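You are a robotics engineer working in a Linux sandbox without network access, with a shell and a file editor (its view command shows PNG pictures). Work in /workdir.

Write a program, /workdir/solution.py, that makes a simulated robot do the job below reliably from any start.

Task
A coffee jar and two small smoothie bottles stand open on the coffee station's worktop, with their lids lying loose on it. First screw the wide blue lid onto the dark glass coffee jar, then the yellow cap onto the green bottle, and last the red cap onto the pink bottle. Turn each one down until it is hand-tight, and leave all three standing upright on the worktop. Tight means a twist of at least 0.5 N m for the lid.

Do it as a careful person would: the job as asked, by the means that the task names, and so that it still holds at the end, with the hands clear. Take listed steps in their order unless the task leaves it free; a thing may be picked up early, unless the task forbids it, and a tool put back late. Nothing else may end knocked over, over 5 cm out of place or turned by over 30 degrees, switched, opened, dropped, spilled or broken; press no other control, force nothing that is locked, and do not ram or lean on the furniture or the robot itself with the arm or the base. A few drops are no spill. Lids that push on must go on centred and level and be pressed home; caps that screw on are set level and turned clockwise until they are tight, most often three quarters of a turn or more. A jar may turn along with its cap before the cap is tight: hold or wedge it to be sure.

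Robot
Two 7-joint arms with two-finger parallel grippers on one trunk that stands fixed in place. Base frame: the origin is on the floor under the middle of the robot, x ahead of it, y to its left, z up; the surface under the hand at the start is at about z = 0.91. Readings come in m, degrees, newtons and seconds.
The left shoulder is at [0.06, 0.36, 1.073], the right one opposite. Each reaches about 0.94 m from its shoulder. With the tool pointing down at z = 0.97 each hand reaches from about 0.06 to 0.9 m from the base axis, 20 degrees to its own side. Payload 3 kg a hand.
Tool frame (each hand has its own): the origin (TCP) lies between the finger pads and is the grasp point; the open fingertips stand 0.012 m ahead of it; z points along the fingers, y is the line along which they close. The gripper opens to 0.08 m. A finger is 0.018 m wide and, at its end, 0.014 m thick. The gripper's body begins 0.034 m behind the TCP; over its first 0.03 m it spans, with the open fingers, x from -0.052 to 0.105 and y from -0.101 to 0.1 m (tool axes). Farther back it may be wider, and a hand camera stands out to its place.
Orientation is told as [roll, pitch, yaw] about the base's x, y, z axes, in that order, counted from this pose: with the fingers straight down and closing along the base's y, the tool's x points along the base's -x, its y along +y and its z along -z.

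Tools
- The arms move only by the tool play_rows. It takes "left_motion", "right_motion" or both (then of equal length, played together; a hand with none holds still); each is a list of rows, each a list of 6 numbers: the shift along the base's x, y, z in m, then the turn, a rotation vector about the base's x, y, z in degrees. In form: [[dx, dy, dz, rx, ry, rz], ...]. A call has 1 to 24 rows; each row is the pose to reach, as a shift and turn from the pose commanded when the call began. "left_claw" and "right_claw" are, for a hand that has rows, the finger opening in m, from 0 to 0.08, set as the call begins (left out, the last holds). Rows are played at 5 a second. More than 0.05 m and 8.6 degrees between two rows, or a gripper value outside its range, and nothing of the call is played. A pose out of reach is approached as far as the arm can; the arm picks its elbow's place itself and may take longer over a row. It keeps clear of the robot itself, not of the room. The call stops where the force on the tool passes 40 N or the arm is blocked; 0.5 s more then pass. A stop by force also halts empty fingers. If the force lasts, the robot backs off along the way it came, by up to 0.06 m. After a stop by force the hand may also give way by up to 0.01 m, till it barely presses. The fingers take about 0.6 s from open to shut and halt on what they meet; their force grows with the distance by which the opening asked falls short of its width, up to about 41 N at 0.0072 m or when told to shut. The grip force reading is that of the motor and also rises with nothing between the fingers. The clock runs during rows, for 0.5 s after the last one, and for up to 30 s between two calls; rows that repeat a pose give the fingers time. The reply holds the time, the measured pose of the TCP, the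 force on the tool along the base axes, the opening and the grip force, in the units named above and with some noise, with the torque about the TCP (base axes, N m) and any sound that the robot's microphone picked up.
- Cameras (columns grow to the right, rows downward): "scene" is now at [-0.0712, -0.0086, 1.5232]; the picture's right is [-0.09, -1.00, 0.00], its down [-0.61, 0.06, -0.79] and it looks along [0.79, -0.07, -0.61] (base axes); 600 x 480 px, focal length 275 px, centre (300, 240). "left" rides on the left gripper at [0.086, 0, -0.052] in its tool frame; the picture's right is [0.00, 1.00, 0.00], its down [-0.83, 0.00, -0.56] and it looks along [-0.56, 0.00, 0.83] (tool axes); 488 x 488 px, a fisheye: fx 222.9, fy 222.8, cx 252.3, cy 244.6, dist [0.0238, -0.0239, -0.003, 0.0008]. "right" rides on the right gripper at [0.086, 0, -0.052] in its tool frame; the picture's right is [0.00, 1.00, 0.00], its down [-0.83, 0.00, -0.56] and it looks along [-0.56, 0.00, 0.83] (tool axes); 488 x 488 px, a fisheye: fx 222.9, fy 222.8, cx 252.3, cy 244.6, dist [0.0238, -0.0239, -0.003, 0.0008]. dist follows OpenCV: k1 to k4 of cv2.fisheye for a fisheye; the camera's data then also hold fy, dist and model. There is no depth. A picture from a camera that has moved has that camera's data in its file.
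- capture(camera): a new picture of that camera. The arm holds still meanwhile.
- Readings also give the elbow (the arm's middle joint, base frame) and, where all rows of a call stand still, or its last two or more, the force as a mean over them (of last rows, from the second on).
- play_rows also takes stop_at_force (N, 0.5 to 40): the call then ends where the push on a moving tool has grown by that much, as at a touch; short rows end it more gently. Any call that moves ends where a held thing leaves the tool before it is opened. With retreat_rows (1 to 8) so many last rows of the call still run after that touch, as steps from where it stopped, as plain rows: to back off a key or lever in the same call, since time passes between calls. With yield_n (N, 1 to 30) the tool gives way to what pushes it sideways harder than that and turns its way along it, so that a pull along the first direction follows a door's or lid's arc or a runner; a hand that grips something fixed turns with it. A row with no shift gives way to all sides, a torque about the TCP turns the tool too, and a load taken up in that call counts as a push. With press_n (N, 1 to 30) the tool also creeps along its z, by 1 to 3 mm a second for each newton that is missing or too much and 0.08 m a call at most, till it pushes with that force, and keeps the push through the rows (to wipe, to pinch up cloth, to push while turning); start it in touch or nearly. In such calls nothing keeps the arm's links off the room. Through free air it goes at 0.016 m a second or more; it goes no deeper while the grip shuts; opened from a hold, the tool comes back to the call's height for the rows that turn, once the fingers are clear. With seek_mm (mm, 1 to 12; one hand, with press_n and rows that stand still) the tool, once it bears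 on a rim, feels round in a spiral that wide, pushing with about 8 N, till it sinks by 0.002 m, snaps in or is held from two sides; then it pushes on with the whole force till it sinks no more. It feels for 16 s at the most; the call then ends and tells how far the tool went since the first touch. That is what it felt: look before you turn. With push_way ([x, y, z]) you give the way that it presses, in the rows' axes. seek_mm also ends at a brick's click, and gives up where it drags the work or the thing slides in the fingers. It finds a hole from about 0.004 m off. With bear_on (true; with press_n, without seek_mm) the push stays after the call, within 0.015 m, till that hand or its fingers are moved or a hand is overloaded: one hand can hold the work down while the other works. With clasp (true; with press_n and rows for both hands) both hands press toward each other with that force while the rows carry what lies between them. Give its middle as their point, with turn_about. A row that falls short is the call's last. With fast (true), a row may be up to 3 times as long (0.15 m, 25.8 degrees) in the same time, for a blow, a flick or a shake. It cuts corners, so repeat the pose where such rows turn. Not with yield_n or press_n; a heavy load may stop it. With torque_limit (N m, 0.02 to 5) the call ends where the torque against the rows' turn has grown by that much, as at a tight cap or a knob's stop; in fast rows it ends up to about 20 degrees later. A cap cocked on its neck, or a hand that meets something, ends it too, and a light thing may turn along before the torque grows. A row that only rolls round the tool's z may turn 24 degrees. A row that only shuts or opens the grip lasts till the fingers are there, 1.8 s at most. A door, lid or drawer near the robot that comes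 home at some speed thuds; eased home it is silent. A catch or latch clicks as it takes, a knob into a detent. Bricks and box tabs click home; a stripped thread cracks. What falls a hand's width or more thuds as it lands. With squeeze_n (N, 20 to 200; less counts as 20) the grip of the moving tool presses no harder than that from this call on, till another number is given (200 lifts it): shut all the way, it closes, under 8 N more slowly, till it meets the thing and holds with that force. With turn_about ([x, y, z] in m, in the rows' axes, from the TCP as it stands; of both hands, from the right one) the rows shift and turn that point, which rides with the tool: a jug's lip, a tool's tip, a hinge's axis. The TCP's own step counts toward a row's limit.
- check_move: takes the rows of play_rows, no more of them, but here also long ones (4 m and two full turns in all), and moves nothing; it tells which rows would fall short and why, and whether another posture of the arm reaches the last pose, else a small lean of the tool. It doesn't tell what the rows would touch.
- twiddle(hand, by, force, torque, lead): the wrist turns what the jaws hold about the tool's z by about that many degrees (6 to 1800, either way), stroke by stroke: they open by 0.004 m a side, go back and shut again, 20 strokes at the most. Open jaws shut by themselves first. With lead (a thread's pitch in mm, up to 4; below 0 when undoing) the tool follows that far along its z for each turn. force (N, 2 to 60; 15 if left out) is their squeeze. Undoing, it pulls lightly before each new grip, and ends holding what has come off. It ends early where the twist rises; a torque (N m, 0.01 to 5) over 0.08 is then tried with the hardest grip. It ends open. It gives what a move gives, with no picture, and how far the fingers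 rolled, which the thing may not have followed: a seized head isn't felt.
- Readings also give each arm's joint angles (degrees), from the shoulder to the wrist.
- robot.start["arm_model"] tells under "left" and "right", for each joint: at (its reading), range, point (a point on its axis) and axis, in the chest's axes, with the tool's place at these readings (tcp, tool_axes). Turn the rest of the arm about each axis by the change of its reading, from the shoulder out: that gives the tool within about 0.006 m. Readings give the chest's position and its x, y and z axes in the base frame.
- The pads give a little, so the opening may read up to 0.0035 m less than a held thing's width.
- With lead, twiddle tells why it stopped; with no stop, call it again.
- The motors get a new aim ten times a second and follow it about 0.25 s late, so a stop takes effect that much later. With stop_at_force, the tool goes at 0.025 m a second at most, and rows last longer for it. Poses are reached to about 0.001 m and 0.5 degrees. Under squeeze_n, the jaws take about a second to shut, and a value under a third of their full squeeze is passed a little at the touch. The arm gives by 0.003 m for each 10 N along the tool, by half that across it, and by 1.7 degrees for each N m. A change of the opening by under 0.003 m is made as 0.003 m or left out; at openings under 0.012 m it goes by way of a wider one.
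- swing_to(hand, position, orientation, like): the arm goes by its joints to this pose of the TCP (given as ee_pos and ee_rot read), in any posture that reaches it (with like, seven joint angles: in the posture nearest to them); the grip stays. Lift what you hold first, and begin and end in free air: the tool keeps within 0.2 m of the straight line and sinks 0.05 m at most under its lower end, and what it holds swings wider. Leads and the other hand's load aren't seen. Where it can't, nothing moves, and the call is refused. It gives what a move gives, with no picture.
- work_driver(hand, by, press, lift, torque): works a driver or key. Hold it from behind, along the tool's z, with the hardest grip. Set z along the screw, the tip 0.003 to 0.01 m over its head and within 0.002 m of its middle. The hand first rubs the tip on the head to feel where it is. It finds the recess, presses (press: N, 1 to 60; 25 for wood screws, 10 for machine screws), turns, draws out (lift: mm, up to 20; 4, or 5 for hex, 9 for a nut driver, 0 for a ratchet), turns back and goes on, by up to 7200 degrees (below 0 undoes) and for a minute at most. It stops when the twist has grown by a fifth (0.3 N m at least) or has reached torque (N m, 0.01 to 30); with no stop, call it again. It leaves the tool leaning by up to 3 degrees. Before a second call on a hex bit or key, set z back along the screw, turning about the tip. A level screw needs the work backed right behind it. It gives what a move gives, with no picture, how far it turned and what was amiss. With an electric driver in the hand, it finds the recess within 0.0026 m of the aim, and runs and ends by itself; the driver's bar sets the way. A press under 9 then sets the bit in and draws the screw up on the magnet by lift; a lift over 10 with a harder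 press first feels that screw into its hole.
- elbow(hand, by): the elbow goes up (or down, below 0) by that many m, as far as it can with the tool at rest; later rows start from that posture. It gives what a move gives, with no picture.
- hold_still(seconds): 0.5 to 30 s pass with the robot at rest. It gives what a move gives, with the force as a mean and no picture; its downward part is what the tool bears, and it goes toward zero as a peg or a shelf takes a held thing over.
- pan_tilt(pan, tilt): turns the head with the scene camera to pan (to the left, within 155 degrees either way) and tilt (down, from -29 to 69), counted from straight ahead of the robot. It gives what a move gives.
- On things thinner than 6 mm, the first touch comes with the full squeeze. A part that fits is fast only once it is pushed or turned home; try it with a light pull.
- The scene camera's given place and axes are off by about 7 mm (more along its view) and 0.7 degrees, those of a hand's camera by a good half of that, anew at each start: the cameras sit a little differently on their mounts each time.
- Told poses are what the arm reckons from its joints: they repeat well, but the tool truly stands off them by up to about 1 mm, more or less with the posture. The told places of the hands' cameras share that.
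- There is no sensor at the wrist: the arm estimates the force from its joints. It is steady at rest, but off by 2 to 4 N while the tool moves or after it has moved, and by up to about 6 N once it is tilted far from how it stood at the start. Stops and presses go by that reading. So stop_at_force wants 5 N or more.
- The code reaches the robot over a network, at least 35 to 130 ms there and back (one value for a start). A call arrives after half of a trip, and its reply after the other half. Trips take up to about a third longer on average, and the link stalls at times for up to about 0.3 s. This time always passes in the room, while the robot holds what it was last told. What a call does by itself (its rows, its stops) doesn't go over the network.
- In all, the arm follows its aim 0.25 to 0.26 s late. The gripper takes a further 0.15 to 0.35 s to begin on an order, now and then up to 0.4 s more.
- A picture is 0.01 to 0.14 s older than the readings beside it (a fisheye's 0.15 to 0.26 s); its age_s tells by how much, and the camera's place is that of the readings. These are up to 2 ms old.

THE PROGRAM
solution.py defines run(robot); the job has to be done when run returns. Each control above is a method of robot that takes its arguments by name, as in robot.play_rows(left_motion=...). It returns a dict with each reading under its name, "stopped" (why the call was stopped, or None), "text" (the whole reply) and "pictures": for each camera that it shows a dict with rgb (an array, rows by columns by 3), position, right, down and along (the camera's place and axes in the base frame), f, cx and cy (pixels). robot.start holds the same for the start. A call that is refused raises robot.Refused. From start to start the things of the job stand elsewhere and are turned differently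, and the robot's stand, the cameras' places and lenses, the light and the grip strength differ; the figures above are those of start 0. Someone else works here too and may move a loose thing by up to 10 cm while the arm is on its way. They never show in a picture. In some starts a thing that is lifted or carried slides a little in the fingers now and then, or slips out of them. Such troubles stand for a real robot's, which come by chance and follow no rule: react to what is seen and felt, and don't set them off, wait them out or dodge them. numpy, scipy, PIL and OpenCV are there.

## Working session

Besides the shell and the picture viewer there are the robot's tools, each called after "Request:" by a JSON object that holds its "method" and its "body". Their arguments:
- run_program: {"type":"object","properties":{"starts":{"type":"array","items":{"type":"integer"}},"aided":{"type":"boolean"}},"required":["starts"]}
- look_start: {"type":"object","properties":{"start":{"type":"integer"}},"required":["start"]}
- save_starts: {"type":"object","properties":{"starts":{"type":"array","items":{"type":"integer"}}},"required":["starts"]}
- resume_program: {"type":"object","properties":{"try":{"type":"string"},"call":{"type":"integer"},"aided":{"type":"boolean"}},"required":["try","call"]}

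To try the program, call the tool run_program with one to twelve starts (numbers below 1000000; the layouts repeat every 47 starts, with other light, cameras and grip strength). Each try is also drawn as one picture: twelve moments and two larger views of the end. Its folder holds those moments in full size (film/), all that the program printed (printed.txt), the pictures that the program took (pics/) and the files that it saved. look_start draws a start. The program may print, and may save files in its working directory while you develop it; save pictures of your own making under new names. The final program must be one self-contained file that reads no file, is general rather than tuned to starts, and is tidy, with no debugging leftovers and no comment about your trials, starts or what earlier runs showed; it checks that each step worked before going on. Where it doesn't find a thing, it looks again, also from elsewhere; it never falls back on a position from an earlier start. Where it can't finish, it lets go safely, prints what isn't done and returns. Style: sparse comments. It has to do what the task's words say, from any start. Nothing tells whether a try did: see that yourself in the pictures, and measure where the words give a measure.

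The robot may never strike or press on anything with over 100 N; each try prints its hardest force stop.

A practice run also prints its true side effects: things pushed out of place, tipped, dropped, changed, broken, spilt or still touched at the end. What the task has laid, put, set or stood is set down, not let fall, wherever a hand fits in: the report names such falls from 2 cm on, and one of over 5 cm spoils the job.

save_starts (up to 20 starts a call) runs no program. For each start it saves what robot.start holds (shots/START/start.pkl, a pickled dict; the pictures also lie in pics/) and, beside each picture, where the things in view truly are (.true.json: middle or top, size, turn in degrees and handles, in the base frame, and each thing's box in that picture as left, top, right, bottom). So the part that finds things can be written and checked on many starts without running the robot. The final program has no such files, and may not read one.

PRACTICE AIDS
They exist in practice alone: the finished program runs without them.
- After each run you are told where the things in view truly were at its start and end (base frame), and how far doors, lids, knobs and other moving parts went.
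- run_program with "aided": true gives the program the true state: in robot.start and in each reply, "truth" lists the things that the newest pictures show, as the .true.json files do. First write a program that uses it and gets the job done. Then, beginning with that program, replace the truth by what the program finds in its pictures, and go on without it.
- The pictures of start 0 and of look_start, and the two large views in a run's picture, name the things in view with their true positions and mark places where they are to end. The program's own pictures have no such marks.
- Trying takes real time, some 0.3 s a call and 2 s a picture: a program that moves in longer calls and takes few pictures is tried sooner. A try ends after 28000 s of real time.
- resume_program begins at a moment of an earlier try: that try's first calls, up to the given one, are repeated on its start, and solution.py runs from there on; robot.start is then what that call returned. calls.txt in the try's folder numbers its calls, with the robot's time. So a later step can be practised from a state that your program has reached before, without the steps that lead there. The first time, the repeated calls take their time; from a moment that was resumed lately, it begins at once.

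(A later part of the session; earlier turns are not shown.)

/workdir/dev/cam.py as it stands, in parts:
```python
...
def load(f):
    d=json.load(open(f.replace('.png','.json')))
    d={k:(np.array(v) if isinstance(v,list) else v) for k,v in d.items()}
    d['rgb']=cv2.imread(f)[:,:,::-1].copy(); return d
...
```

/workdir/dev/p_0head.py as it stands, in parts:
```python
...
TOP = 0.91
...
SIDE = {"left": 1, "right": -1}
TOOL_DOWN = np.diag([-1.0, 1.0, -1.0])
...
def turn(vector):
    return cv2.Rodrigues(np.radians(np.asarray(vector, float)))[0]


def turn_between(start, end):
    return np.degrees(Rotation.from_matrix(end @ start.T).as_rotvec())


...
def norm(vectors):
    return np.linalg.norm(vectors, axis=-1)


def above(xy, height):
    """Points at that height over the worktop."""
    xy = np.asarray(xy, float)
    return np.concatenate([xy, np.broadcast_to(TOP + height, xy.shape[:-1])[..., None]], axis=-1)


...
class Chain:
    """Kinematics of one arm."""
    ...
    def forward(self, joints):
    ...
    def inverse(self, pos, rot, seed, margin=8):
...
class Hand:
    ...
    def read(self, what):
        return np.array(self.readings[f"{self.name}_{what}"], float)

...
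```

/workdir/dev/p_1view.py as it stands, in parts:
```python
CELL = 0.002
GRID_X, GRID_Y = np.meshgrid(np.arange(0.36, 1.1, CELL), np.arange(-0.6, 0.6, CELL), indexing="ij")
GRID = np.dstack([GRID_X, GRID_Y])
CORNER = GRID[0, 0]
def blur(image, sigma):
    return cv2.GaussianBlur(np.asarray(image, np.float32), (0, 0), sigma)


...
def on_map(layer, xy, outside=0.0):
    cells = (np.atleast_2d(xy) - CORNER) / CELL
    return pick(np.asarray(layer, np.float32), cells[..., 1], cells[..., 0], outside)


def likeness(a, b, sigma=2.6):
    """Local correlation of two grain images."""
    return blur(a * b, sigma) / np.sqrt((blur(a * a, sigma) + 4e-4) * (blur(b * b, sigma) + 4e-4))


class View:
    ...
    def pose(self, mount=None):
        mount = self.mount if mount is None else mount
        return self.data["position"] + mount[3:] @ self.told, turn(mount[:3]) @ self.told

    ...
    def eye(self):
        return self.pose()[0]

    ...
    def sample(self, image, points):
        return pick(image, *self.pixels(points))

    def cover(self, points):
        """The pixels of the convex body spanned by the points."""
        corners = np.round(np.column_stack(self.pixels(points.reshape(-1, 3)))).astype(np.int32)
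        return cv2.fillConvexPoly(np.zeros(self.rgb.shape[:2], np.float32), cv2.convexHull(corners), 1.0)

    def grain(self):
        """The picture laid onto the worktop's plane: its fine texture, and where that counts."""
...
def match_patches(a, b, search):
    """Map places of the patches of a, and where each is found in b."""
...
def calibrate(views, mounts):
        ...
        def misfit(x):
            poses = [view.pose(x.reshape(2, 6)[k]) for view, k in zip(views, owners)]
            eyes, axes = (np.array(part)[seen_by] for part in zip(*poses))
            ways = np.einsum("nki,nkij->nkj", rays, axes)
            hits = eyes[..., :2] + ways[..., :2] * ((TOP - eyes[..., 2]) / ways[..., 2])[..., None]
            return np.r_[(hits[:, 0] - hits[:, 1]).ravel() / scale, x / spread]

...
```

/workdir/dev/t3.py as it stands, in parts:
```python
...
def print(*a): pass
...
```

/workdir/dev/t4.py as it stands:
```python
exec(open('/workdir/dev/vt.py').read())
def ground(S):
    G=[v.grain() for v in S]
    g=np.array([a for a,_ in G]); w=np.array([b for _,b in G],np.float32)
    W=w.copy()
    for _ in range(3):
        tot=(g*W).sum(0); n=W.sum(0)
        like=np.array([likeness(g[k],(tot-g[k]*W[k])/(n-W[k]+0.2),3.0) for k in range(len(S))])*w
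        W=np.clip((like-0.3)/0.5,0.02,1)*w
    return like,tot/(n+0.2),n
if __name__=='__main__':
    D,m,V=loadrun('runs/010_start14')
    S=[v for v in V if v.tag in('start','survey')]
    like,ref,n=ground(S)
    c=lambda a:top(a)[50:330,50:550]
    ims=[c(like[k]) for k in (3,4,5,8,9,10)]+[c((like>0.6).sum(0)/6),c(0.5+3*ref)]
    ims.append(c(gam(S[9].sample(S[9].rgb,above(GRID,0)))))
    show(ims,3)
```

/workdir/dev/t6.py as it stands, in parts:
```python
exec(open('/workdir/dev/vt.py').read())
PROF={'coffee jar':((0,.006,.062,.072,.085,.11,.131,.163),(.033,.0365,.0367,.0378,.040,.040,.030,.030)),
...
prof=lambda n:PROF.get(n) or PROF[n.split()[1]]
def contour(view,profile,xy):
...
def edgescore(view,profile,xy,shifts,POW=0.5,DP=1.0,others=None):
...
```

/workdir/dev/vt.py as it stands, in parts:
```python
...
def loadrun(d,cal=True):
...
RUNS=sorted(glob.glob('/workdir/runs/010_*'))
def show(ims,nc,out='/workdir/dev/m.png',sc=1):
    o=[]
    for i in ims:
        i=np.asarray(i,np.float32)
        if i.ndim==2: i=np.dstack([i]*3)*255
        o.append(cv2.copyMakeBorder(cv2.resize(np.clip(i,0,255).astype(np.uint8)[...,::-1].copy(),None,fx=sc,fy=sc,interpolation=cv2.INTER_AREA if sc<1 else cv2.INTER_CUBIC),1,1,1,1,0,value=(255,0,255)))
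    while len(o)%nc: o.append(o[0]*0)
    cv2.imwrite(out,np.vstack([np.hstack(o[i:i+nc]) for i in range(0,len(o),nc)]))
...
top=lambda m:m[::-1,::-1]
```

```bash
cd /workdir; cat > dev/t7.py <<'E'
exec(open('/workdir/dev/vt.py').read())
for d in RUNS[:4]:
    D,m,V=loadrun(d)
    views=[v for v in V if v.tag in('start','survey')]
    owners=[int(v.cam=='right') for v in views]
    grains,rays,seen=[v.grain() for v in views],[],[]
    for both in itertools.combinations(range(len(views)),2):
        pairs=above(match_patches(grains[both[0]],grains[both[1]],3),0)
        rays.append(np.stack([(pairs[:,k]-views[n].eye)@views[n].pose()[1].T for k,n in enumerate(both)],axis=1)); seen.append(np.tile(both,(len(pairs),1)))
    rays,seen=np.concatenate(rays),np.concatenate(seen); rays/=norm(rays)[...,None]
    own=np.array(owners)[seen]
    def mk(lens,per,topf):
        def f(x):
            P=x[19:].reshape(-1,6) if per else np.zeros((len(views),6))
            poses=[v.pose(x[:12].reshape(2,6)[k]+p) for v,k,p in zip(views,owners,P)]
            eyes,axes=(np.array(part)[seen] for part in zip(*poses))
            r=rays
            if lens:
                L=x[12:18].reshape(2,3)[own]
                th=np.arccos(r[...,2]); u=r[...,:2]/norm(r[...,:2])[...,None]*th[...,None]
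                u=u*(1+L[...,:1])+L[...,1:]; th=norm(u)
                r=np.concatenate([u/th[...,None]*np.sin(th)[...,None],np.cos(th)[...,None]],-1)
            ways=np.einsum('nki,nkij->nkj',r,axes)
            hits=eyes[...,:2]+ways[...,:2]*((TOP+x[18]*topf-eyes[...,2])/ways[...,2])[...,None]
            return np.r_[(hits[:,0]-hits[:,1]).ravel()/0.0005,x/sp[:len(x)]]
        return f
    sp=np.r_[np.tile(np.repeat([1,.01],3),2),[.01]*6,.003,np.tile(np.repeat([.05,.0003],3),len(views))]
    for lens,per,topf in ((0,0,0),(0,0,1),(1,0,1),(0,1,0),(1,1,1)):
        n=19+per*6*len(views); x0=np.r_[m['left'],m['right'],np.zeros(n-12)]
        f=mk(lens,per,topf); r=least_squares(f,x0,loss='cauchy',x_scale=sp[:n],max_nfev=15)
        print(d[-7:],lens,per,topf,'res %.2f'%(np.median(abs(r.fun[:-n]))*.5),(r.x[:12]*np.tile(np.repeat([1,1000],3),2)).round(1),(r.x[12:19]*1000).round(1),(r.x[19:].reshape(-1,6).std(0)*np.repeat([1,1000],3)).round(2) if per else '')
E
time python dev/t7.py
```

```text
_start1 0 0 0 res 0.79 [ 0.1 -0.   0.4  3.8  1.  -8.3  0.2  0.2  0.4  0.1 -5.3 -1.5] [0. 0. 0. 0. 0. 0. 0.] 
_start1 0 0 1 res 0.79 [ 0.1 -0.   0.4  3.8  1.5 -9.1  0.2  0.2  0.4  0.  -4.7 -2.2] [0. 0. 0. 0. 0. 0. 1.] 
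_start1 1 0 1 res 0.75 [ -0.5   0.3   0.3   3.    1.3 -10.9  -0.1   0.2   0.5  -0.4  -5.   -5. ] [-2.6  7.  11.2 -5.1 -0.3  6.3  1.5] 
_start1 0 1 0 res 0.22 [ 0.   0.1  0.2  2.8  1.5 -6.2 -0.   0.4  0.3  0.1 -4.4  0.2] [-0.  0.  0.  0. -0.  0.  0.] [0.14 0.14 0.13 0.74 0.55 0.71]
_start1 1 1 1 res 0.21 [ 0.2  0.1  0.   2.9  4.9 -4.5  0.2  0.2  0.1  1.2 -2.5  1.2] [-2.1 -0.4 -3.6 -2.2 -1.  -1.6  4.2] [0.17 0.16 0.12 1.46 0.79 1.27]
start14 0 0 0 res 0.63 [ 0.  -0.8  0.5 -0.9 -1.1 -3.2 -0.   0.2  0.2 -4.5  1.6 -3.2] [0. 0. 0. 0. 0. 0. 0.] 
start14 0 0 1 res 0.53 [ 0.1 -0.8  0.5 -0.9 -4.  -0.1 -0.   0.2  0.2 -4.6 -1.   0.1] [ 0.   0.   0.   0.   0.   0.  -4.4] 
start14 1 0 1 res 0.49 [ 0.4 -0.3  0.5 -1.2 -3.5  1.4  0.1 -0.2  0.1 -4.2 -0.8  0.4] [ 3.   8.9 -6.4  0.6 -8.2 -3.1 -4.7] 
start14 0 1 0 res 0.19 [ 0.  -0.5  0.3  0.1 -0.9 -2.   0.   0.1 -0.1 -4.6  1.  -2.3] [-0.  0.  0.  0. -0.  0. -0.] [0.13 0.13 0.1  0.47 0.32 0.53]
start14 1 1 1 res 0.18 [ 0.3 -0.6  0.3  0.2 -0.9 -1.   0.1  0.1 -0.1 -4.2  0.8 -1.1] [-1.6 -2.5 -3.5 -0.8 -1.6 -1.8 -0.4] [0.15 0.14 0.09 0.46 0.25 0.77]
start17 0 0 0 res 0.75 [ 0.3  0.1 -0.2  4.1  0.3 -6.   0.2 -0.2  0.   0.9  4.5  5.6] [0. 0. 0. 0. 0. 0. 0.] 
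start17 0 0 1 res 0.75 [ 0.3  0.1 -0.2  4.2  0.5 -6.1  0.2 -0.2  0.   0.9  4.7  5.4] [0.  0.  0.  0.  0.  0.  0.3] 
start17 1 0 1 res 0.70 [ 0.4  0.  -0.1  3.8  0.4 -4.7 -0.1  0.2  0.1 -0.   3.8  3.9] [ 2.5  0.1 -2.3 -3.6  8.   6.8 -0. ] 
start17 0 1 0 res 0.20 [ 0.4 -0.1 -0.1  2.6 -0.1 -5.5  0.4 -0.2 -0.1  1.6  4.8  6.7] [-0. -0. -0. -0.  0. -0.  0.] [0.14 0.11 0.15 0.97 0.67 0.59]
start17 1 1 1 res 0.19 [ 0.6 -0.3 -0.2  3.1  0.5 -6.4  0.4 -0.3 -0.2  1.2  4.8  5.3] [-0.8 -4.1 -3.8 -1.6 -2.4 -2.3  1. ] [0.12 0.12 0.18 0.55 0.51 0.66]
_start2 0 0 0 res 0.70 [ 0.1 -0.2  0.  -0.4 -2.3  5.5  0.2 -0.1  0.2  0.3 -0.4 -0.9] [0. 0. 0. 0. 0. 0. 0.] 
_start2 0 0 1 res 0.70 [ 0.1 -0.2  0.  -0.4 -2.1  5.3  0.2 -0.1  0.2  0.4 -0.2 -1.2] [0.  0.  0.  0.  0.  0.  0.3] 
_start2 1 0 1 res 0.67 [-0.2 -0.4 -0.   0.4 -2.5  3.5 -0.1 -0.3  0.2  0.3 -0.4 -2.5] [-3.3 -6.2  6.6 -1.9 -2.2  6.2  0.7] 
_start2 0 1 0 res 0.23 [ 0.2 -0.2  0.1 -0.7 -3.1  8.   0.2 -0.2  0.3  1.1 -0.8  3.4] [-0.  0. -0.  0.  0.  0.  0.] [0.12 0.1  0.04 1.3  0.93 0.82]
_start2 1 1 1 res 0.22 [ 0.4 -0.3  0.  -0.5 -1.2  5.   0.4 -0.2  0.1  0.7  0.9 -0.3] [-1.4 -2.8 -2.9 -2.  -0.  -2.8  2.7] [0.13 0.07 0.05 0.65 0.5  0.86]
real	0m34.523s
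user	0m55.985s
sys	0m0.372s
```

```bash
cd /workdir
cat > dev/t8.py <<'E'
exec(open('/workdir/dev/vt.py').read())
st=pickle.load(open('/workdir/shots/3/start.pkl','rb'))
for name,side in SIDE.items():
  ch=Chain(st,name)
  for x in (0.55,0.62,0.70):
    for roll in (0,90,-90):
        q=ch.inverse(np.array([0.55,side*0.15,1.2]),TOOL_DOWN,(20,0,10,100,0,80,20))
        goal=turn([0,roll,0])@turn([-90*side,0,0])@TOOL_DOWN
        tw=turn_between(TOOL_DOWN,goal); ok=True
        for k in np.linspace(0,1,20):
            q2=ch.inverse(np.array([0.55+(x-0.55)*k,side*(0.15-0.15*k),1.2]),turn(tw*k)@TOOL_DOWN,q)
            if q2 is None: ok=False;break
            q=q2
        print(name,x,roll,'cam',goal[:,0].round(1),'z',goal[:,2].round(1),ok,round(k,2),q.round(),ch.forward(q)[2][[3,5]].round(2).tolist())
E
python dev/t8.py
```

```text
left 0.55 0 cam [-1.  0.  0.] z [ 0. -1. -0.] True 1.0 [ 22.  -1.  -2. 124. 101.  73. -35.] [[0.13, 0.33, 1.39], [0.48, 0.21, 1.25]]
left 0.55 90 cam [-0.  0.  1.] z [-0. -1. -0.] True 1.0 [ 15.  -1.   5. 124. 101.  73.  55.] [[0.13, 0.33, 1.39], [0.48, 0.21, 1.25]]
left 0.55 -90 cam [-0.  0. -1.] z [ 0. -1. -0.] True 1.0 [  42.   -1.  -21.  124.  101.   73. -125.] [[0.13, 0.33, 1.39], [0.48, 0.21, 1.25]]
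left 0.62 0 cam [-1.  0.  0.] z [ 0. -1. -0.] True 1.0 [ 16.  10.   2. 111.  99.  75. -32.] [[0.19, 0.32, 1.37], [0.55, 0.21, 1.25]]
left 0.62 90 cam [-0.  0.  1.] z [-0. -1. -0.] True 1.0 [ 11.  10.   7. 110.  98.  74.  58.] [[0.19, 0.32, 1.37], [0.55, 0.21, 1.25]]
left 0.62 -90 cam [-0.  0. -1.] z [ 0. -1. -0.] True 1.0 [  29.   10.  -12.  111.  101.   77. -121.] [[0.19, 0.31, 1.37], [0.54, 0.21, 1.25]]
left 0.7 0 cam [-1.  0.  0.] z [ 0. -1. -0.] True 1.0 [  9.  23.   8.  93.  94.  74. -27.] [[0.26, 0.32, 1.33], [0.62, 0.21, 1.24]]
left 0.7 90 cam [-0.  0.  1.] z [-0. -1. -0.] True 1.0 [ 7. 23. 10. 93. 94. 74. 63.] [[0.26, 0.32, 1.33], [0.62, 0.21, 1.24]]
left 0.7 -90 cam [-0.  0. -1.] z [ 0. -1. -0.] True 1.0 [  17.   23.   -2.   93.   97.   77. -116.] [[0.25, 0.3, 1.33], [0.62, 0.21, 1.24]]
right 0.55 0 cam [-1.  0.  0.] z [ 0.  1. -0.] True 1.0 [ 22.  -1.  -2. 124. 101.  73. -35.] [[0.13, -0.33, 1.39], [0.48, -0.21, 1.25]]
right 0.55 90 cam [-0.  0.  1.] z [-0.  1. -0.] True 1.0 [ 15.  -1.   5. 124. 101.  73.  55.] [[0.13, -0.33, 1.39], [0.48, -0.21, 1.25]]
right 0.55 -90 cam [-0.  0. -1.] z [ 0.  1. -0.] True 1.0 [  42.   -1.  -21.  124.  101.   73. -125.] [[0.13, -0.33, 1.39], [0.48, -0.21, 1.25]]
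right 0.62 0 cam [-1.  0.  0.] z [ 0.  1. -0.] True 1.0 [ 16.  10.   2. 111.  99.  75. -32.] [[0.19, -0.32, 1.37], [0.55, -0.21, 1.25]]
right 0.62 90 cam [-0.  0.  1.] z [-0.  1. -0.] True 1.0 [ 11.  10.   7. 111.  98.  74.  58.] [[0.19, -0.32, 1.37], [0.55, -0.21, 1.25]]
right 0.62 -90 cam [-0.  0. -1.] z [ 0.  1. -0.] True 1.0 [  29.   10.  -12.  111.  101.   77. -121.] [[0.19, -0.31, 1.37], [0.54, -0.21, 1.25]]
right 0.7 0 cam [-1.  0.  0.] z [ 0.  1. -0.] True 1.0 [  9.  23.   8.  93.  94.  74. -27.] [[0.26, -0.32, 1.33], [0.62, -0.21, 1.24]]
right 0.7 90 cam [-0.  0.  1.] z [-0.  1. -0.] True 1.0 [ 7. 23. 10. 93. 94. 74. 63.] [[0.26, -0.32, 1.33], [0.62, -0.21, 1.24]]
right 0.7 -90 cam [-0.  0. -1.] z [ 0.  1. -0.] True 1.0 [  17.   23.   -2.   93.   97.   77. -116.] [[0.25, -0.3, 1.33], [0.62, -0.21, 1.24]]
```

```bash
cd /workdir; cat > dev/t9.py <<'E'
exec(open('/workdir/dev/vt.py').read())
PLAN=GRID[::2,::2]
def ramp(x,a,b): return np.clip((x-a)/(b-a),0,1).astype(np.float32)
def ground(S):
    G=[v.grain() for v in S]
    g=np.clip(np.array([a for a,_ in G]),-.1,.1); w=np.array([b for _,b in G],np.float32)
    W=w.copy()
    for _ in range(3):
        tot=(g*W).sum(0); n=W.sum(0)
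        like=np.array([likeness(g[k],(tot-g[k]*W[k])/(n-W[k]+0.2),3.0) for k in range(len(S))])*w
        W=np.clip((like-0.3)/0.5,0.02,1)*w
    ref=tot/(n+0.2)
    rough=cv2.cornerMinEigenVal(ref.astype(np.float32),11)
    out=[]
    for v,l in zip(S,like):
        col=np.log(blur(v.sample(v.rgb,above(GRID,0)),3)+4)
        d=col-np.median(col[l>0.75],0); m=d.mean(-1)
        v.light=np.exp(np.median(col[l>0.75],0))
        out.append((l>0.6)&(norm(d-m[...,None])<0.2)&(m<0.6)&(rough>RO*np.median(rough[n>2])))
    return like,np.array(out),ref,rough
RO=0.3
LEV=np.array([0,0.015,0.026,0.05,0.07,0.09,0.11,0.125,0.152,0.167,0.2,0.24])
def carve(S,seen):
    hull=np.full(GRID_X.shape,0.3,np.float32)
    for h in LEV[::-1]:
        votes=0
        for v,s in zip(S,seen):
            k=(v.eye[2]-TOP)/(v.eye[2]-TOP-h)
            votes=votes+on_map(s,v.eye[:2]+(GRID-v.eye[:2])*k)
        hull[votes>0.5]=h
    return cv2.medianBlur(hull,5)
if __name__=='__main__':
  ims=[]
  for d in RUNS[:6]:
    D,m,V=loadrun(d)
    S=[v for v in V if v.tag in('start','survey')]
    like,seen,ref,rough=ground(S)
    hull=carve(S,seen)
    im=cv2.applyColorMap((hull/0.3*255).astype(np.uint8),cv2.COLORMAP_TURBO)[...,::-1].copy()
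    for n,xy in D['true'].items():
        c=((xy-CORNER)/CELL).astype(int); cv2.circle(im,(c[1],c[0]),{'j':20,'l':16,'b':14,'c':10}[n.split()[1][0]],(255,255,255),1)
    ims.append(top(im)[20:310,:])
  show(ims,3)
E
time python dev/t9.py
```

```text
real	0m11.886s
user	0m11.691s
sys	0m0.928s
```

View /workdir/dev/m.png

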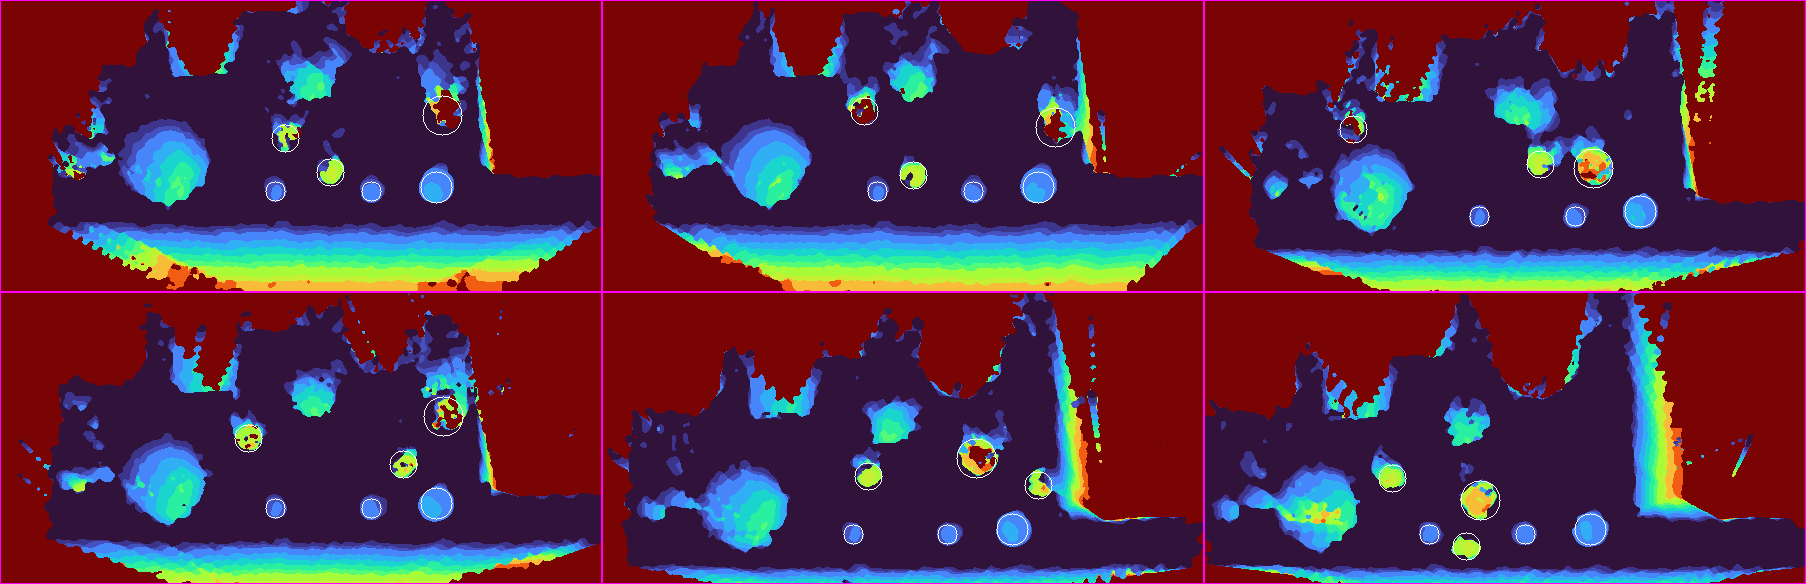

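```bash
cd /workdir; cat > dev/t10.py <<'E'
exec(open('/workdir/dev/t9.py').read().split("if __name__")[0])
exec(open('/workdir/dev/t6.py').read().split("if __name__")[0].split('\n',1)[1])
TINT={'coffee jar':(15,16,.22,.07,.036),'green bottle':(75,20,.4,.08,.022),'pink bottle':(-4,11,.4,.08,.022),'blue lid':(220,15,.4,.026,.031),'yellow cap':(44,10,.65,.015,.019),'red cap':(2,8,.65,.015,.019)}
def member(v,n):
    hue,wid,low=TINT[n][:3]
    H,S,Vv=np.moveaxis(cv2.cvtColor(blur(v.rgb,1.5 if n=='coffee jar' else 0.8)+2,cv2.COLOR_RGB2HSV),-1,0)
    m=ramp(abs((H-hue+180)%360-180),wid+3,wid-3)*ramp(S,low-.07,low+.07)
    if n=='coffee jar': m*=ramp(Vv/v.light.max(),.8,.55)
    return m
def disc(r):
    k=(np.hypot(*np.indices((41,41))-20)*.004<=r).astype(np.float32); return k/k.sum()
def score(S,n,known):
    h,r=TINT[n][3:]
    num=den=0
    ring=disc(r+.022)*(disc(r+.006)==0); ring/=ring.sum()
    for v in S:
        clear=v.clear.copy()
        for o,xy in known.items():
            clear*=1-v.cover(contour(v,prof(o),xy)[0]+np.r_[xy,0])
        P=above(PLAN,h); ok=v.sample(clear,P)*(norm(P-v.eye)<.65); m=v.sample(member(v,n),P)*ok
        num=num+cv2.filter2D(m,-1,disc(r))-0.6*cv2.filter2D(m,-1,ring); den=den+cv2.filter2D(ok.astype(np.float32),-1,disc(r))
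    return num/(den+1)
if __name__=='__main__':
  ims=[]
  for d in RUNS:
    D,m,V=loadrun(d)
    S=[v for v in V if v.tag in('start','survey')]
    like,seen,ref,rough=ground(S); hull=carve(S,seen)[::2,::2]
    known={};o=''
    for n in ('green bottle','pink bottle','coffee jar','blue lid','yellow cap','red cap'):
        s=score(S,n,known)
        if n=='coffee jar':
            ring=disc(.07)*(disc(.05)==0); ring/=ring.sum()
            t=(hull>0.06).astype(np.float32)
            s0=s; s=s*np.clip(cv2.filter2D(t,-1,disc(.032))-cv2.filter2D(t,-1,ring),0,1)
            if len(ims)<12: ims+=[top(s0)*2,top(s)*2]
        i=np.unravel_index(s.argmax(),s.shape); xy=PLAN[i]
        o+=' | %s %.2f/%.2f %s'%(n[:3],s.max(),(s*(norm(PLAN-xy)>.05)).max(),((xy-D['true'][n])*1000).round())
        if 'c' not in n.split()[1][0] and 'lid' not in n: known[n]=D['true'][n]
    print(d[-7:],o)
  show(ims,4,sc=1.3)
E
time python dev/t10.py
```

```text
_start1  | gre 0.68/0.14 [-3.  0.] | pin 0.70/0.19 [5. 2.] | cof 0.34/0.06 [19. -5.] | blu 0.81/0.11 [-2.  2.] | yel 0.85/0.06 [0. 0.] | red 0.81/0.14 [ 0. -2.]
start14  | gre 0.69/0.16 [ 0. -2.] | pin 0.72/0.26 [7. 3.] | cof 0.30/0.05 [12.  1.] | blu 0.79/0.13 [-2.  2.] | yel 0.85/0.14 [0. 0.] | red 0.78/0.12 [0. 2.]
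start17  | gre 0.73/0.16 [ 1. -1.] | pin 0.67/0.20 [4. 4.] | cof 0.33/0.07 [13.  1.] | blu 0.75/0.16 [0. 2.] | yel 0.85/0.08 [-2.  4.] | red 0.79/0.24 [-2.  2.]
_start2  | gre 0.73/0.12 [-2. -3.] | pin 0.71/0.17 [1. 3.] | cof 0.18/0.11 [  9. -11.] | blu 0.72/0.13 [-4.  2.] | yel 0.88/0.05 [-2.  0.] | red 0.82/0.24 [ 2. -2.]
start28  | gre 0.69/0.13 [-1. -6.] | pin 0.73/0.11 [ 0. -1.] | cof 0.25/0.11 [9. 7.] | blu 0.75/0.11 [-2.  0.] | yel 0.84/0.10 [ 0. -2.] | red 0.74/0.12 [ 0. -4.]
start29  | gre 0.68/0.08 [-6. -1.] | pin 0.72/0.18 [1. 2.] | cof 0.30/0.09 [1. 4.] | blu 0.81/0.11 [-2.  2.] | yel 0.83/0.08 [0. 0.] | red 0.69/0.13 [0. 2.]
_start3  | gre 0.70/0.10 [-2.  2.] | pin 0.72/0.11 [-1.  3.] | cof 0.24/0.11 [5. 2.] | blu 0.76/0.16 [2. 0.] | yel 0.84/0.10 [0. 2.] | red 0.75/0.14 [0. 0.]
_start9  | gre 0.67/0.09 [-4.  2.] | pin 0.70/0.13 [3. 2.] | cof 0.31/0.10 [7. 4.] | blu 0.74/0.12 [-2.  4.] | yel 0.85/0.15 [0. 2.] | red 0.76/0.10 [0. 0.]
real	0m58.588s
user	0m57.781s
sys	0m1.318s
```

View /workdir/dev/m.png

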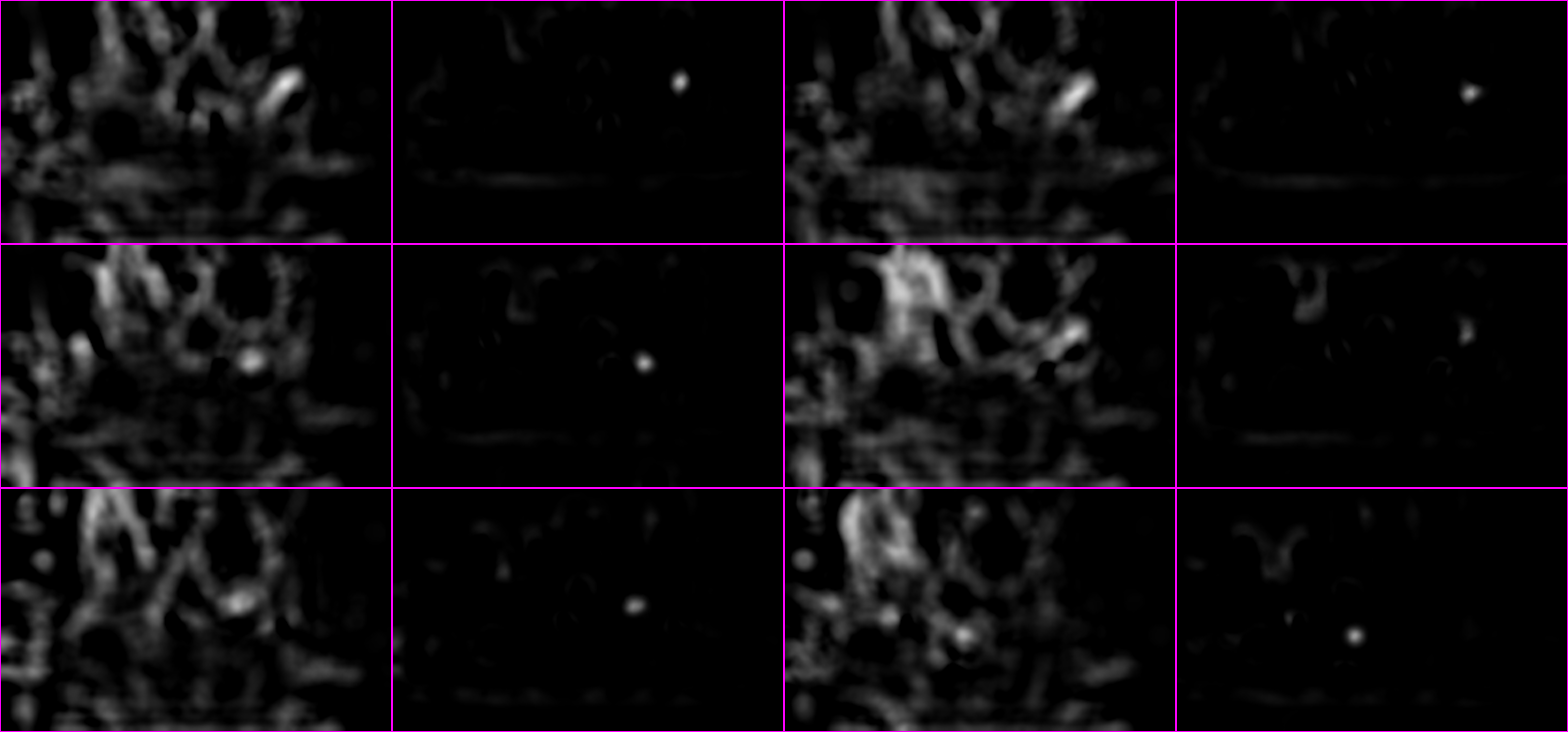

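```bash
cd /workdir; cat > dev/t11.py <<'E'
exec(open('/workdir/dev/t10.py').read().split("if __name__")[0])
def shadow(v,P): 
    return v.eye[:2]+(P[...,:2]-v.eye[:2])*((v.eye[2]-TOP)/(v.eye[2]-P[...,2:]))
def likescore(v,layer,profile,xy,shifts,D=(0.001,0.003,0.005)):
    pts,ways=contour(v,profile,xy); pts,ways=pts[::2],ways[::2]
    P=pts+np.r_[xy,0]; G=shadow(v,P); k=(v.eye[2]-TOP)/(v.eye[2]-P[:,2])
    wt=k/np.hypot(1,0*k)
    Q=G+shifts[:,None]*k[:,None]
    return sum(on_map(layer,Q+d*ways*k[:,None])-on_map(layer,Q-d*ways*k[:,None]) for d in D).sum(1)/len(D)
if __name__=='__main__':
  E={}
  g=np.arange(-.008,.00801,.0005); SH=np.stack(np.meshgrid(g,g,indexing='ij'),-1).reshape(-1,2)
  for d in RUNS:
    D,m,V=loadrun(d)
    S=[v for v in V if v.tag in('start','survey')]
    like,seen,ref,rough=ground(S)
    known=seen.any(0)
    com=np.mean([SH[np.argmax(sum(edgescore(v,prof(n),D['true'][n],SH) for v in S if norm(v.eye-above(D['true'][n],0))<0.5))] for n in ('yellow cap','green bottle','blue lid')],0)
    n='coffee jar'; xy=D['true'][n]+com
    N=[v for v in V if v.tag.split()[0] in('far','near') and norm(np.array(v.rd[v.cam+'_ee_pos'][:2])-xy)<0.04]
    for v in S+N:
        gr,valid=v.grain(); gr=np.clip(gr,-.1,.1)
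        if v in S:
            k=S.index(v); oth=[j for j in range(len(S)) if j!=k]
            W=np.clip((like[oth]-.3)/.5,.02,1); r=(np.array([np.clip(S[j].grain()[0],-.1,.1) for j in oth])*W).sum(0)/(W.sum(0)+.2); kn=seen[oth].any(0)
        else: r,kn=ref,known
        v.lay={s:(likeness(gr,r,s)-0.4)*valid*kn for s in (1.2,2,3)}
    for s in (1.2,2,3):
      for DD in ((.002,),(.001,.003,.005),(.002,.005,.008,.011)):
        out=[]
        for W in (S,N[:1],N[1:2]):
            sc=sum(likescore(v,v.lay[s],prof(n),xy,SH,DD) for v in W)
            out+=list(SH[np.argmax(sc)]*1000)
        E.setdefault((s,DD),[]).append(out)
  for n,l in E.items():
    a=np.array(l); print(n,'mean',a.mean(0).round(1),'sd',a.std(0).round(1))
  print(np.array(E[(2,(.001,.003,.005))]).T)
E
time python dev/t11.py
```

```text
Traceback (most recent call last):
  File "/workdir/dev/t11.py", line 1, in <module>
    exec(open('/workdir/dev/t10.py').read().split("if __name__")[0])
    ~~~~^^^^^^^^^^^^^^^^^^^^^^^^^^^^^^^^^^^^^^^^^^^^^^^^^^^^^^^^^^^^
  File "<string>", line 1
    exec(open('/workdir/dev/t9.py').read().split("
                                                 ^
SyntaxError: unterminated string literal (detected at line 1)

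real	0m0.037s
user	0m0.032s
sys	0m0.004s
```

```bash
cd /workdir; sed -i 's/\.split("if __name__")\[0\]/.rsplit("if __na"+"me__",1)[0]/' dev/t10.py dev/t11.py; time python dev/t11.py
```

```text
(1.2, (0.002,)) mean [-2.4 -0.9 -1.2 -0.3 -5.   0.4] sd [1.7 2.6 4.  3.9 3.  2.8]
(1.2, (0.001, 0.003, 0.005)) mean [-2.4  0.  -5.1 -0.7 -5.2  0.4] sd [1.9 1.7 3.8 2.8 2.9 2.4]
(1.2, (0.002, 0.005, 0.008, 0.011)) mean [-3.3  0.9 -5.9  0.3 -7.2  1.6] sd [2.7 1.5 2.8 3.2 1.5 1.5]
(2, (0.002,)) mean [-2.2 -0.6 -2.4  1.  -5.3  0.6] sd [2.2 2.3 4.9 4.  2.9 2.8]
(2, (0.001, 0.003, 0.005)) mean [-2.9 -0.1 -5.   0.1 -5.9  1.6] sd [2.3 2.1 4.3 2.7 2.6 2.3]
(2, (0.002, 0.005, 0.008, 0.011)) mean [-3.2  0.6 -6.2  0.1 -7.4  1.3] sd [3.  1.4 2.3 2.5 1.3 1.5]
(3, (0.002,)) mean [-2.9 -0.4 -3.9  0.6 -6.2  1.8] sd [2.9 2.4 4.6 4.5 2.3 2. ]
(3, (0.001, 0.003, 0.005)) mean [-3.2 -0.1 -4.7  0.5 -6.7  1.7] sd [2.8 2.1 3.9 4.  2.1 2.3]
(3, (0.002, 0.005, 0.008, 0.011)) mean [-3.3  0.4 -5.6  0.  -7.4  1.2] sd [2.9 1.6 4.  3.4 1.3 1.6]
[[-4.5 -5.5 -3.  -6.5 -0.5 -0.5  0.  -3. ]
 [ 1.   0.  -5.5  1.5  1.   0.   0.5  1. ]
 [-0.5 -8.  -8.   4.  -8.  -8.  -7.5 -4. ]
 [ 1.5  1.   2.5 -0.5 -1.5  4.  -1.  -5.5]
 [-1.  -8.  -8.  -4.5 -7.5 -3.  -8.  -7.5]
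 [-0.5 -2.   4.   1.   1.   1.   2.   6. ]]
real	1m25.945s
user	1m27.091s
sys	0m2.344s
```

```bash
cd /workdir; cat > dev/t12.py <<'E'
exec(open('/workdir/dev/t11.py').read().rsplit("if __na"+"me__",1)[0])
ims=[]
for d in RUNS[1:8:2]:
    D,m,V=loadrun(d)
    S=[v for v in V if v.tag in('start','survey')]
    like,seen,ref,rough=ground(S)
    xy=D['true']['coffee jar']; c=((xy-CORNER)/CELL).astype(int)
    for v in [S[7],S[8],[v for v in V if v.tag=='far coffee jar'][0]]:
        gr,valid=v.grain(); l=like[S.index(v)] if v in S else likeness(np.clip(gr,-.1,.1),ref,2)
        G=shadow(v,contour(v,prof('coffee jar'),xy)[0]+np.r_[xy,0]); q=((G-CORNER)/CELL).round().astype(int)
        for im in (gam(v.sample(v.rgb,above(GRID,0)))*1.3,np.dstack([l*255]*3)):
            q=q[(q[:,0]<370)]
            im[q[::4,0],q[::4,1]]=(255,0,0)
            ims.append(top(np.pad(im,((100,100),(100,100),(0,0)))[c[0]+50:c[0]+200,c[1]+30:c[1]+180]))
show(ims,6,sc=2)
E
python dev/t12.py
```

```text
(no output)
```

View /workdir/dev/m.png

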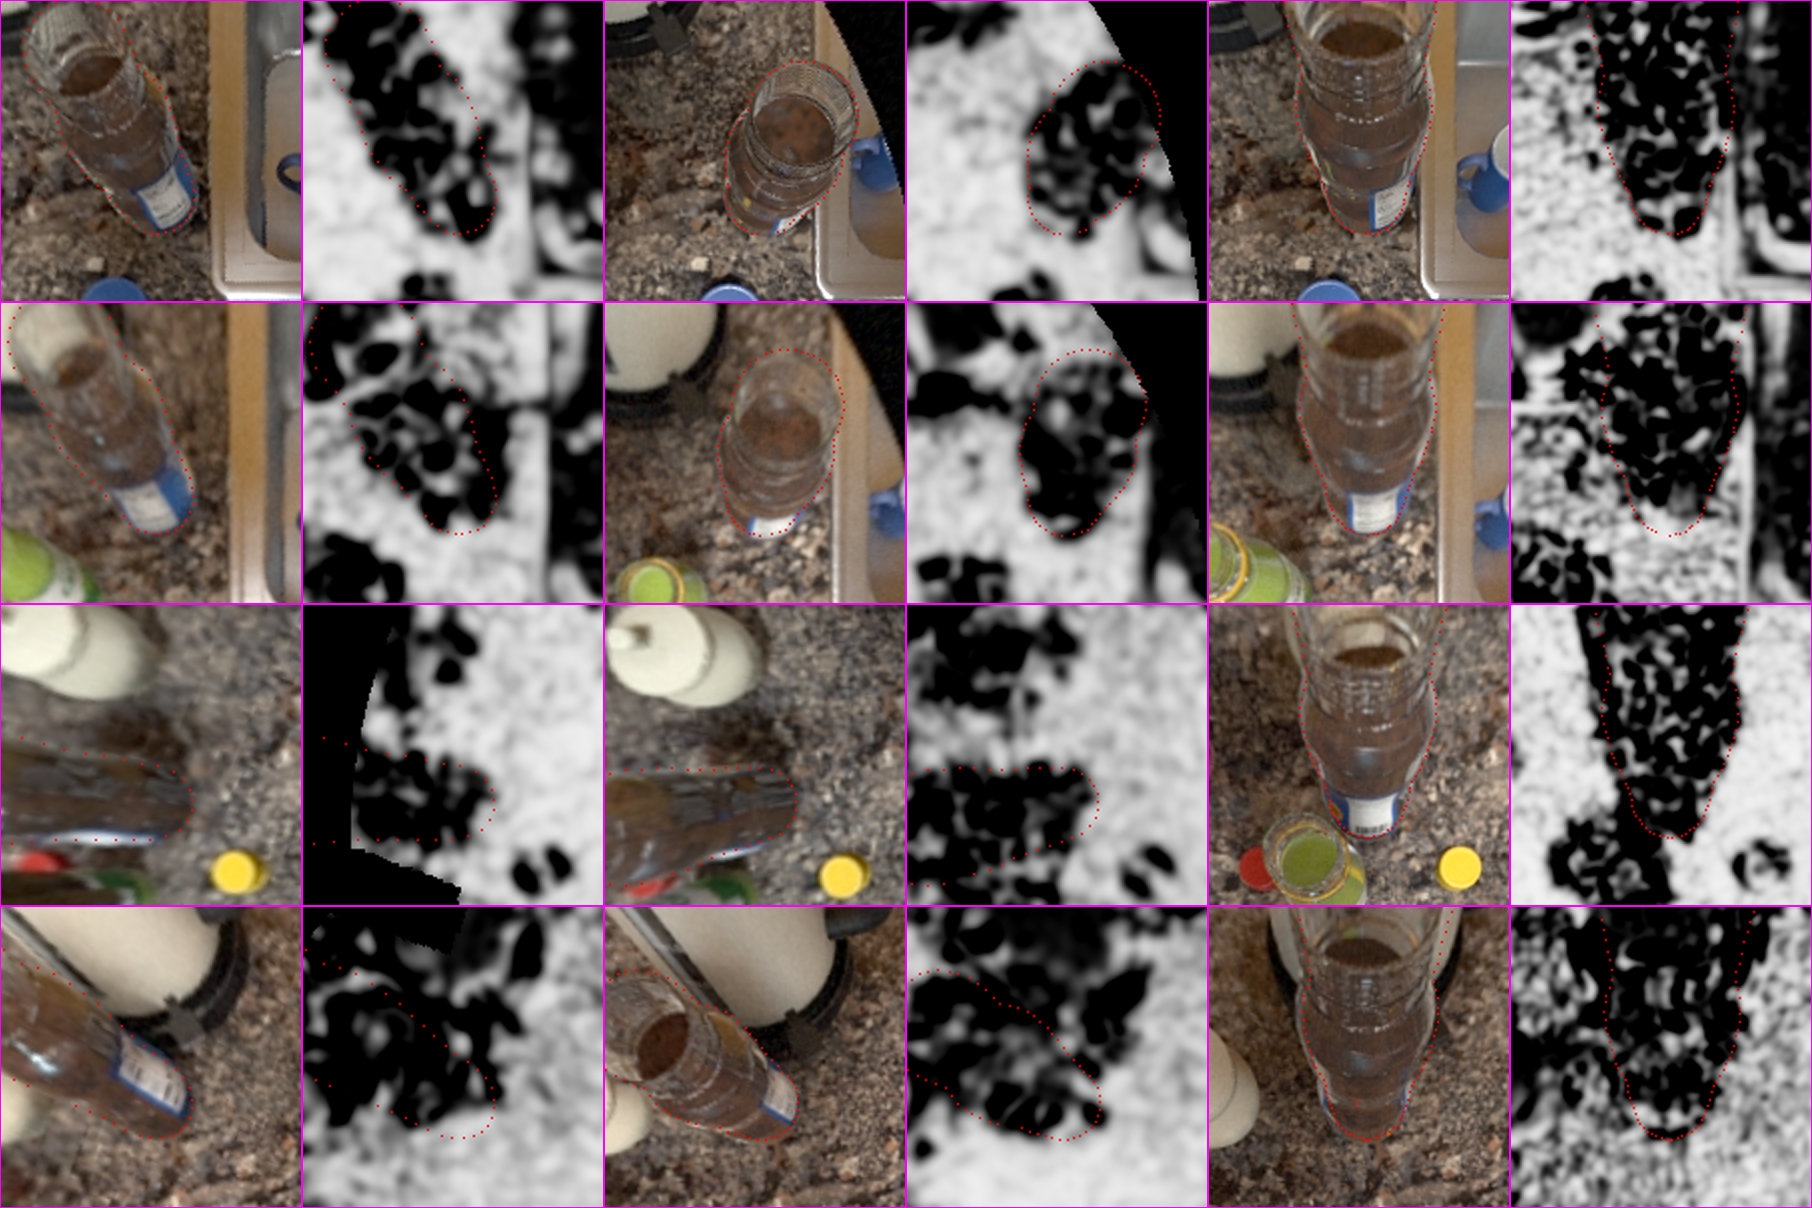

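```bash
cd /workdir; grep -l seek runs/*/solution.py; for d in runs/007_start30 runs/008_start25 runs/009_start30 runs/009_start25; do echo $d; grep -i -A1 "seek\|sank\|felt" $d/printed.txt | cut -c1-330 | head -24; done; grep -n -B12 -A10 "seek_mm" runs/009_start30/solution.py | cut -c1-170 | head -60
```

```text
runs/009_start25/solution.py
runs/009_start30/solution.py
runs/007_start30
runs/008_start25
runs/009_start30
seek r t 45.5 p [0.6843, -0.1074, 1.091] rot [0.4, -0.2, -1.4] F [2.2, 2.0, 6.9] T [0.32, -0.01, -0.06] w 0.0652 43.9  []
      ['the right tool went since the first touch: [0.0001, -0.001, -0.0004]']
--
STOP play_rows stopped in row 4 (right hand): it sank and bears again, or is held from two sides; the commanded pose is now the measured one
seek r t 59.8 p [0.6809, -0.106, 1.0721] rot [-0.3, 0.0, -1.5] F [-1.5, -2.4, 1.4] T [0.38, -0.25, 0.06] w 0.0652 43.8 STOP []
      ['the right tool went since the first touch: [0.0038, -0.0006, -0.0199]', 'stopped in row 4 (right hand): it sank and bears again, or is held from two sides; the commanded pose is now the measured one']
  TRUTH  [('cof', [0.681, -0.106, 0.992], 93.0, 0), ('lid', [0.681, -0.106, 1.067], 54.0, 0)]
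--
STOP play_rows stopped in row 4 (right hand): it sank and bears again, or is held from two sides; the commanded pose is now the measured one
seek r t 72.9 p [0.68, -0.1061, 1.0723] rot [0.1, 0.4, -2.1] F [-0.6, -0.3, 0.1] T [-0.18, -0.07, 0.1] w 0.0652 43.6 STOP []
      ['the right tool went since the first touch: [-0.0007, -0.0038, -0.0193]', 'stopped in row 4 (right hand): it sank and bears again, or is held from two sides; the commanded pose is now the measured one']
  TRUTH  [('cof', [0.68, -0.106, 0.992], 93.0, 0), ('lid', [0.68, -0.106, 1.067], 55.0, 0)]
--
seek r t 94.3 p [0.6784, -0.1098, 1.0919] rot [0.1, -0.4, -3.1] F [0.1, -4.5, 8.3] T [0.26, -0.57, -0.09] w 0.0652 43.4  []
      ['the right tool went since the first touch: [-0.0056, 0.0004, 0.0001]']
--
STOP play_rows stopped in row 4 (right hand): it sank and bears again, or is held from two sides; the commanded pose is now the measured one
seek r t 107.1 p [0.6794, -0.106, 1.0721] rot [0.1, 0.2, -2.9] F [0.5, -0.5, 1.4] T [-0.03, 0.04, -0.16] w 0.0652 43.1 STOP []
      ['the right tool went since the first touch: [-0.0019, 0.0, -0.019]', 'stopped in row 4 (right hand): it sank and bears again, or is held from two sides; the commanded pose is now the measured one']
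  TRUTH  [('cof', [0.68, -0.106, 0.992], 93.0, 0), ('lid', [0.68, -0.106, 1.067], 54.0, 0)]
runs/009_start25
STOP play_rows stopped in row 4 (right hand): it sank and bears again, or is held from two sides; the commanded pose is now the measured one
seek r t 42.9 p [0.6187, 0.0523, 1.0683] rot [-0.3, 0.0, 0.0] F [-0.7, -1.2, 1.4] T [0.31, -0.18, -0.1] w 0.0394 32.6 STOP []
      ['the right tool went since the first touch: [-0.0047, 0.0016, -0.0083]', 'stopped in row 4 (right hand): it sank and bears again, or is held from two sides; the commanded pose is now the measured one']
  TRUTH  [('smo', [0.62, 0.051, 0.984], 28.0, 0), ('lid', [0.62, 0.051, 1.057], 0.0, 0)]
--
STOP play_rows stopped in row 4 (right hand): it sank and bears again, or is held from two sides; the commanded pose is now the measured one
seek r t 53.1 p [0.6191, 0.0509, 1.0682] rot [0.1, 0.1, 0.1] F [0.0, 1.1, 0.9] T [0.04, 0.01, 0.12] w 0.0394 32.9 STOP []
      ['the right tool went since the first touch: [0.0022, 0.0003, -0.0082]', 'stopped in row 4 (right hand): it sank and bears again, or is held from two sides; the commanded pose is now the measured one']
  TRUTH  [('smo', [0.62, 0.05, 0.984], 28.0, 0), ('lid', [0.621, 0.05, 1.057], 0.0, 1)]
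--
STOP play_rows stopped in row 4 (right hand): it sank and bears again, or is held from two sides; the commanded pose is now the measured one
seek r t 63.7 p [0.6177, 0.0524, 1.0682] rot [-0.4, 0.2, 0.1] F [0.0, -1.9, 1.6] T [0.23, -0.14, 0.03] w 0.0394 32.2 STOP []
      ['the right tool went since the first touch: [-0.0018, -0.0022, -0.0085]', 'stopped in row 4 (right hand): it sank and bears again, or is held from two sides; the commanded pose is now the measured one']
  TRUTH  [('smo', [0.62, 0.051, 0.984], 27.0, 1), ('lid', [0.62, 0.051, 1.057], 0.0, 1)]
--
seek r t 84.8 p [0.6176, 0.0446, 1.0768] rot [-0.2, -0.5, -0.2] F [3.4, -4.8, 7.8] T [0.23, -0.24, -0.08] w 0.039 32.0  []
      ['the right tool went since the first touch: [-0.0053, -0.0014, 0.0001]']
--
STOP play_rows stopped in row 4 (right hand): it sank and bears again, or is held from two sides; the commanded pose is now the measured one
seek r t 94.0 p [0.6182, 0.053, 1.0681] rot [-0.6, 0.2, 0.1] F [0.7, -0.3, 0.2] T [0.24, 0.01, 0.1] w 0.0394 32.6 STOP []
      ['the right tool went since the first touch: [-0.001, 0.0027, -0.0083]', 'stopped in row 4 (right hand): it sank and bears again, or is held from two sides; the commanded pose is now the measured one']
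  TRUTH  [('smo', [0.62, 0.051, 0.984], 27.0, 1), ('lid', [0.62, 0.052, 1.057], 0.0, 1)]
113-    p = np.r_[0.45, J[1], 1.02]
114-    q = A.ik(p, side(az), [20, 20, 20, 120, -130, 60, 0])
115-    r = b.swing('left', p, side(az), like=q)
116-    b.move('left', np.r_[J - 0.06*u, Z + 0.062])
117-    b.move('left', np.r_[J - back*u, Z + 0.062], step=0.01, stop_at_force=8)
118-    b.move('left', claw=0.0, pad=3); b.st('left', 'grip')
119-    b.move('right', np.r_[J, 1.15], down(0))
120-    for off in [(0.003, 0), (-0.004, 0), (0, 0.004), (0.003, -0.004), (0, 0)]:
121-        b.cmd['right'] = b.pose('right')
122-        b.move('right', np.r_[J + off, Z + top + gz + 0.006], pad=2)
123-        b.move('right', np.r_[J + off, Z + top - 0.01], step=0.003, stop_at_force=6); b.st('right', 'touch %s' % (off,))
124-        tr(b, 'left', near=J)
125:        b.do('play_rows', right_motion=[[0]*6]*4, press_n=8, seek_mm=6); b.st('right', 'seek'); print('     ', extra(b))
126-        tr(b, 'left', near=J)
127-        b.cmd['right'] = b.pose('right')
128-        if off != (0, 0): b.move('right', b.pose('right')[0] + [0, 0, 0.028], step=0.01)
129-    for k in range(2):
130-        z = b.pose('right')[0]
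131-        b.move('right', claw=0.08, pad=3); b.st('right', 'open')
132-        b.cmd['right'] = b.pose('right')
133-        b.move('right', z, down(45), ang=20); b.st('right', 'back')
134-        b.move('right', claw=0.0, pad=3); b.st('right', 'regrip')
135-        b.move('right', None, down(-45), ang=8, press_n=4, torque_limit=0.6); b.st('right', 'turn'); print('     ', extra(b))
```

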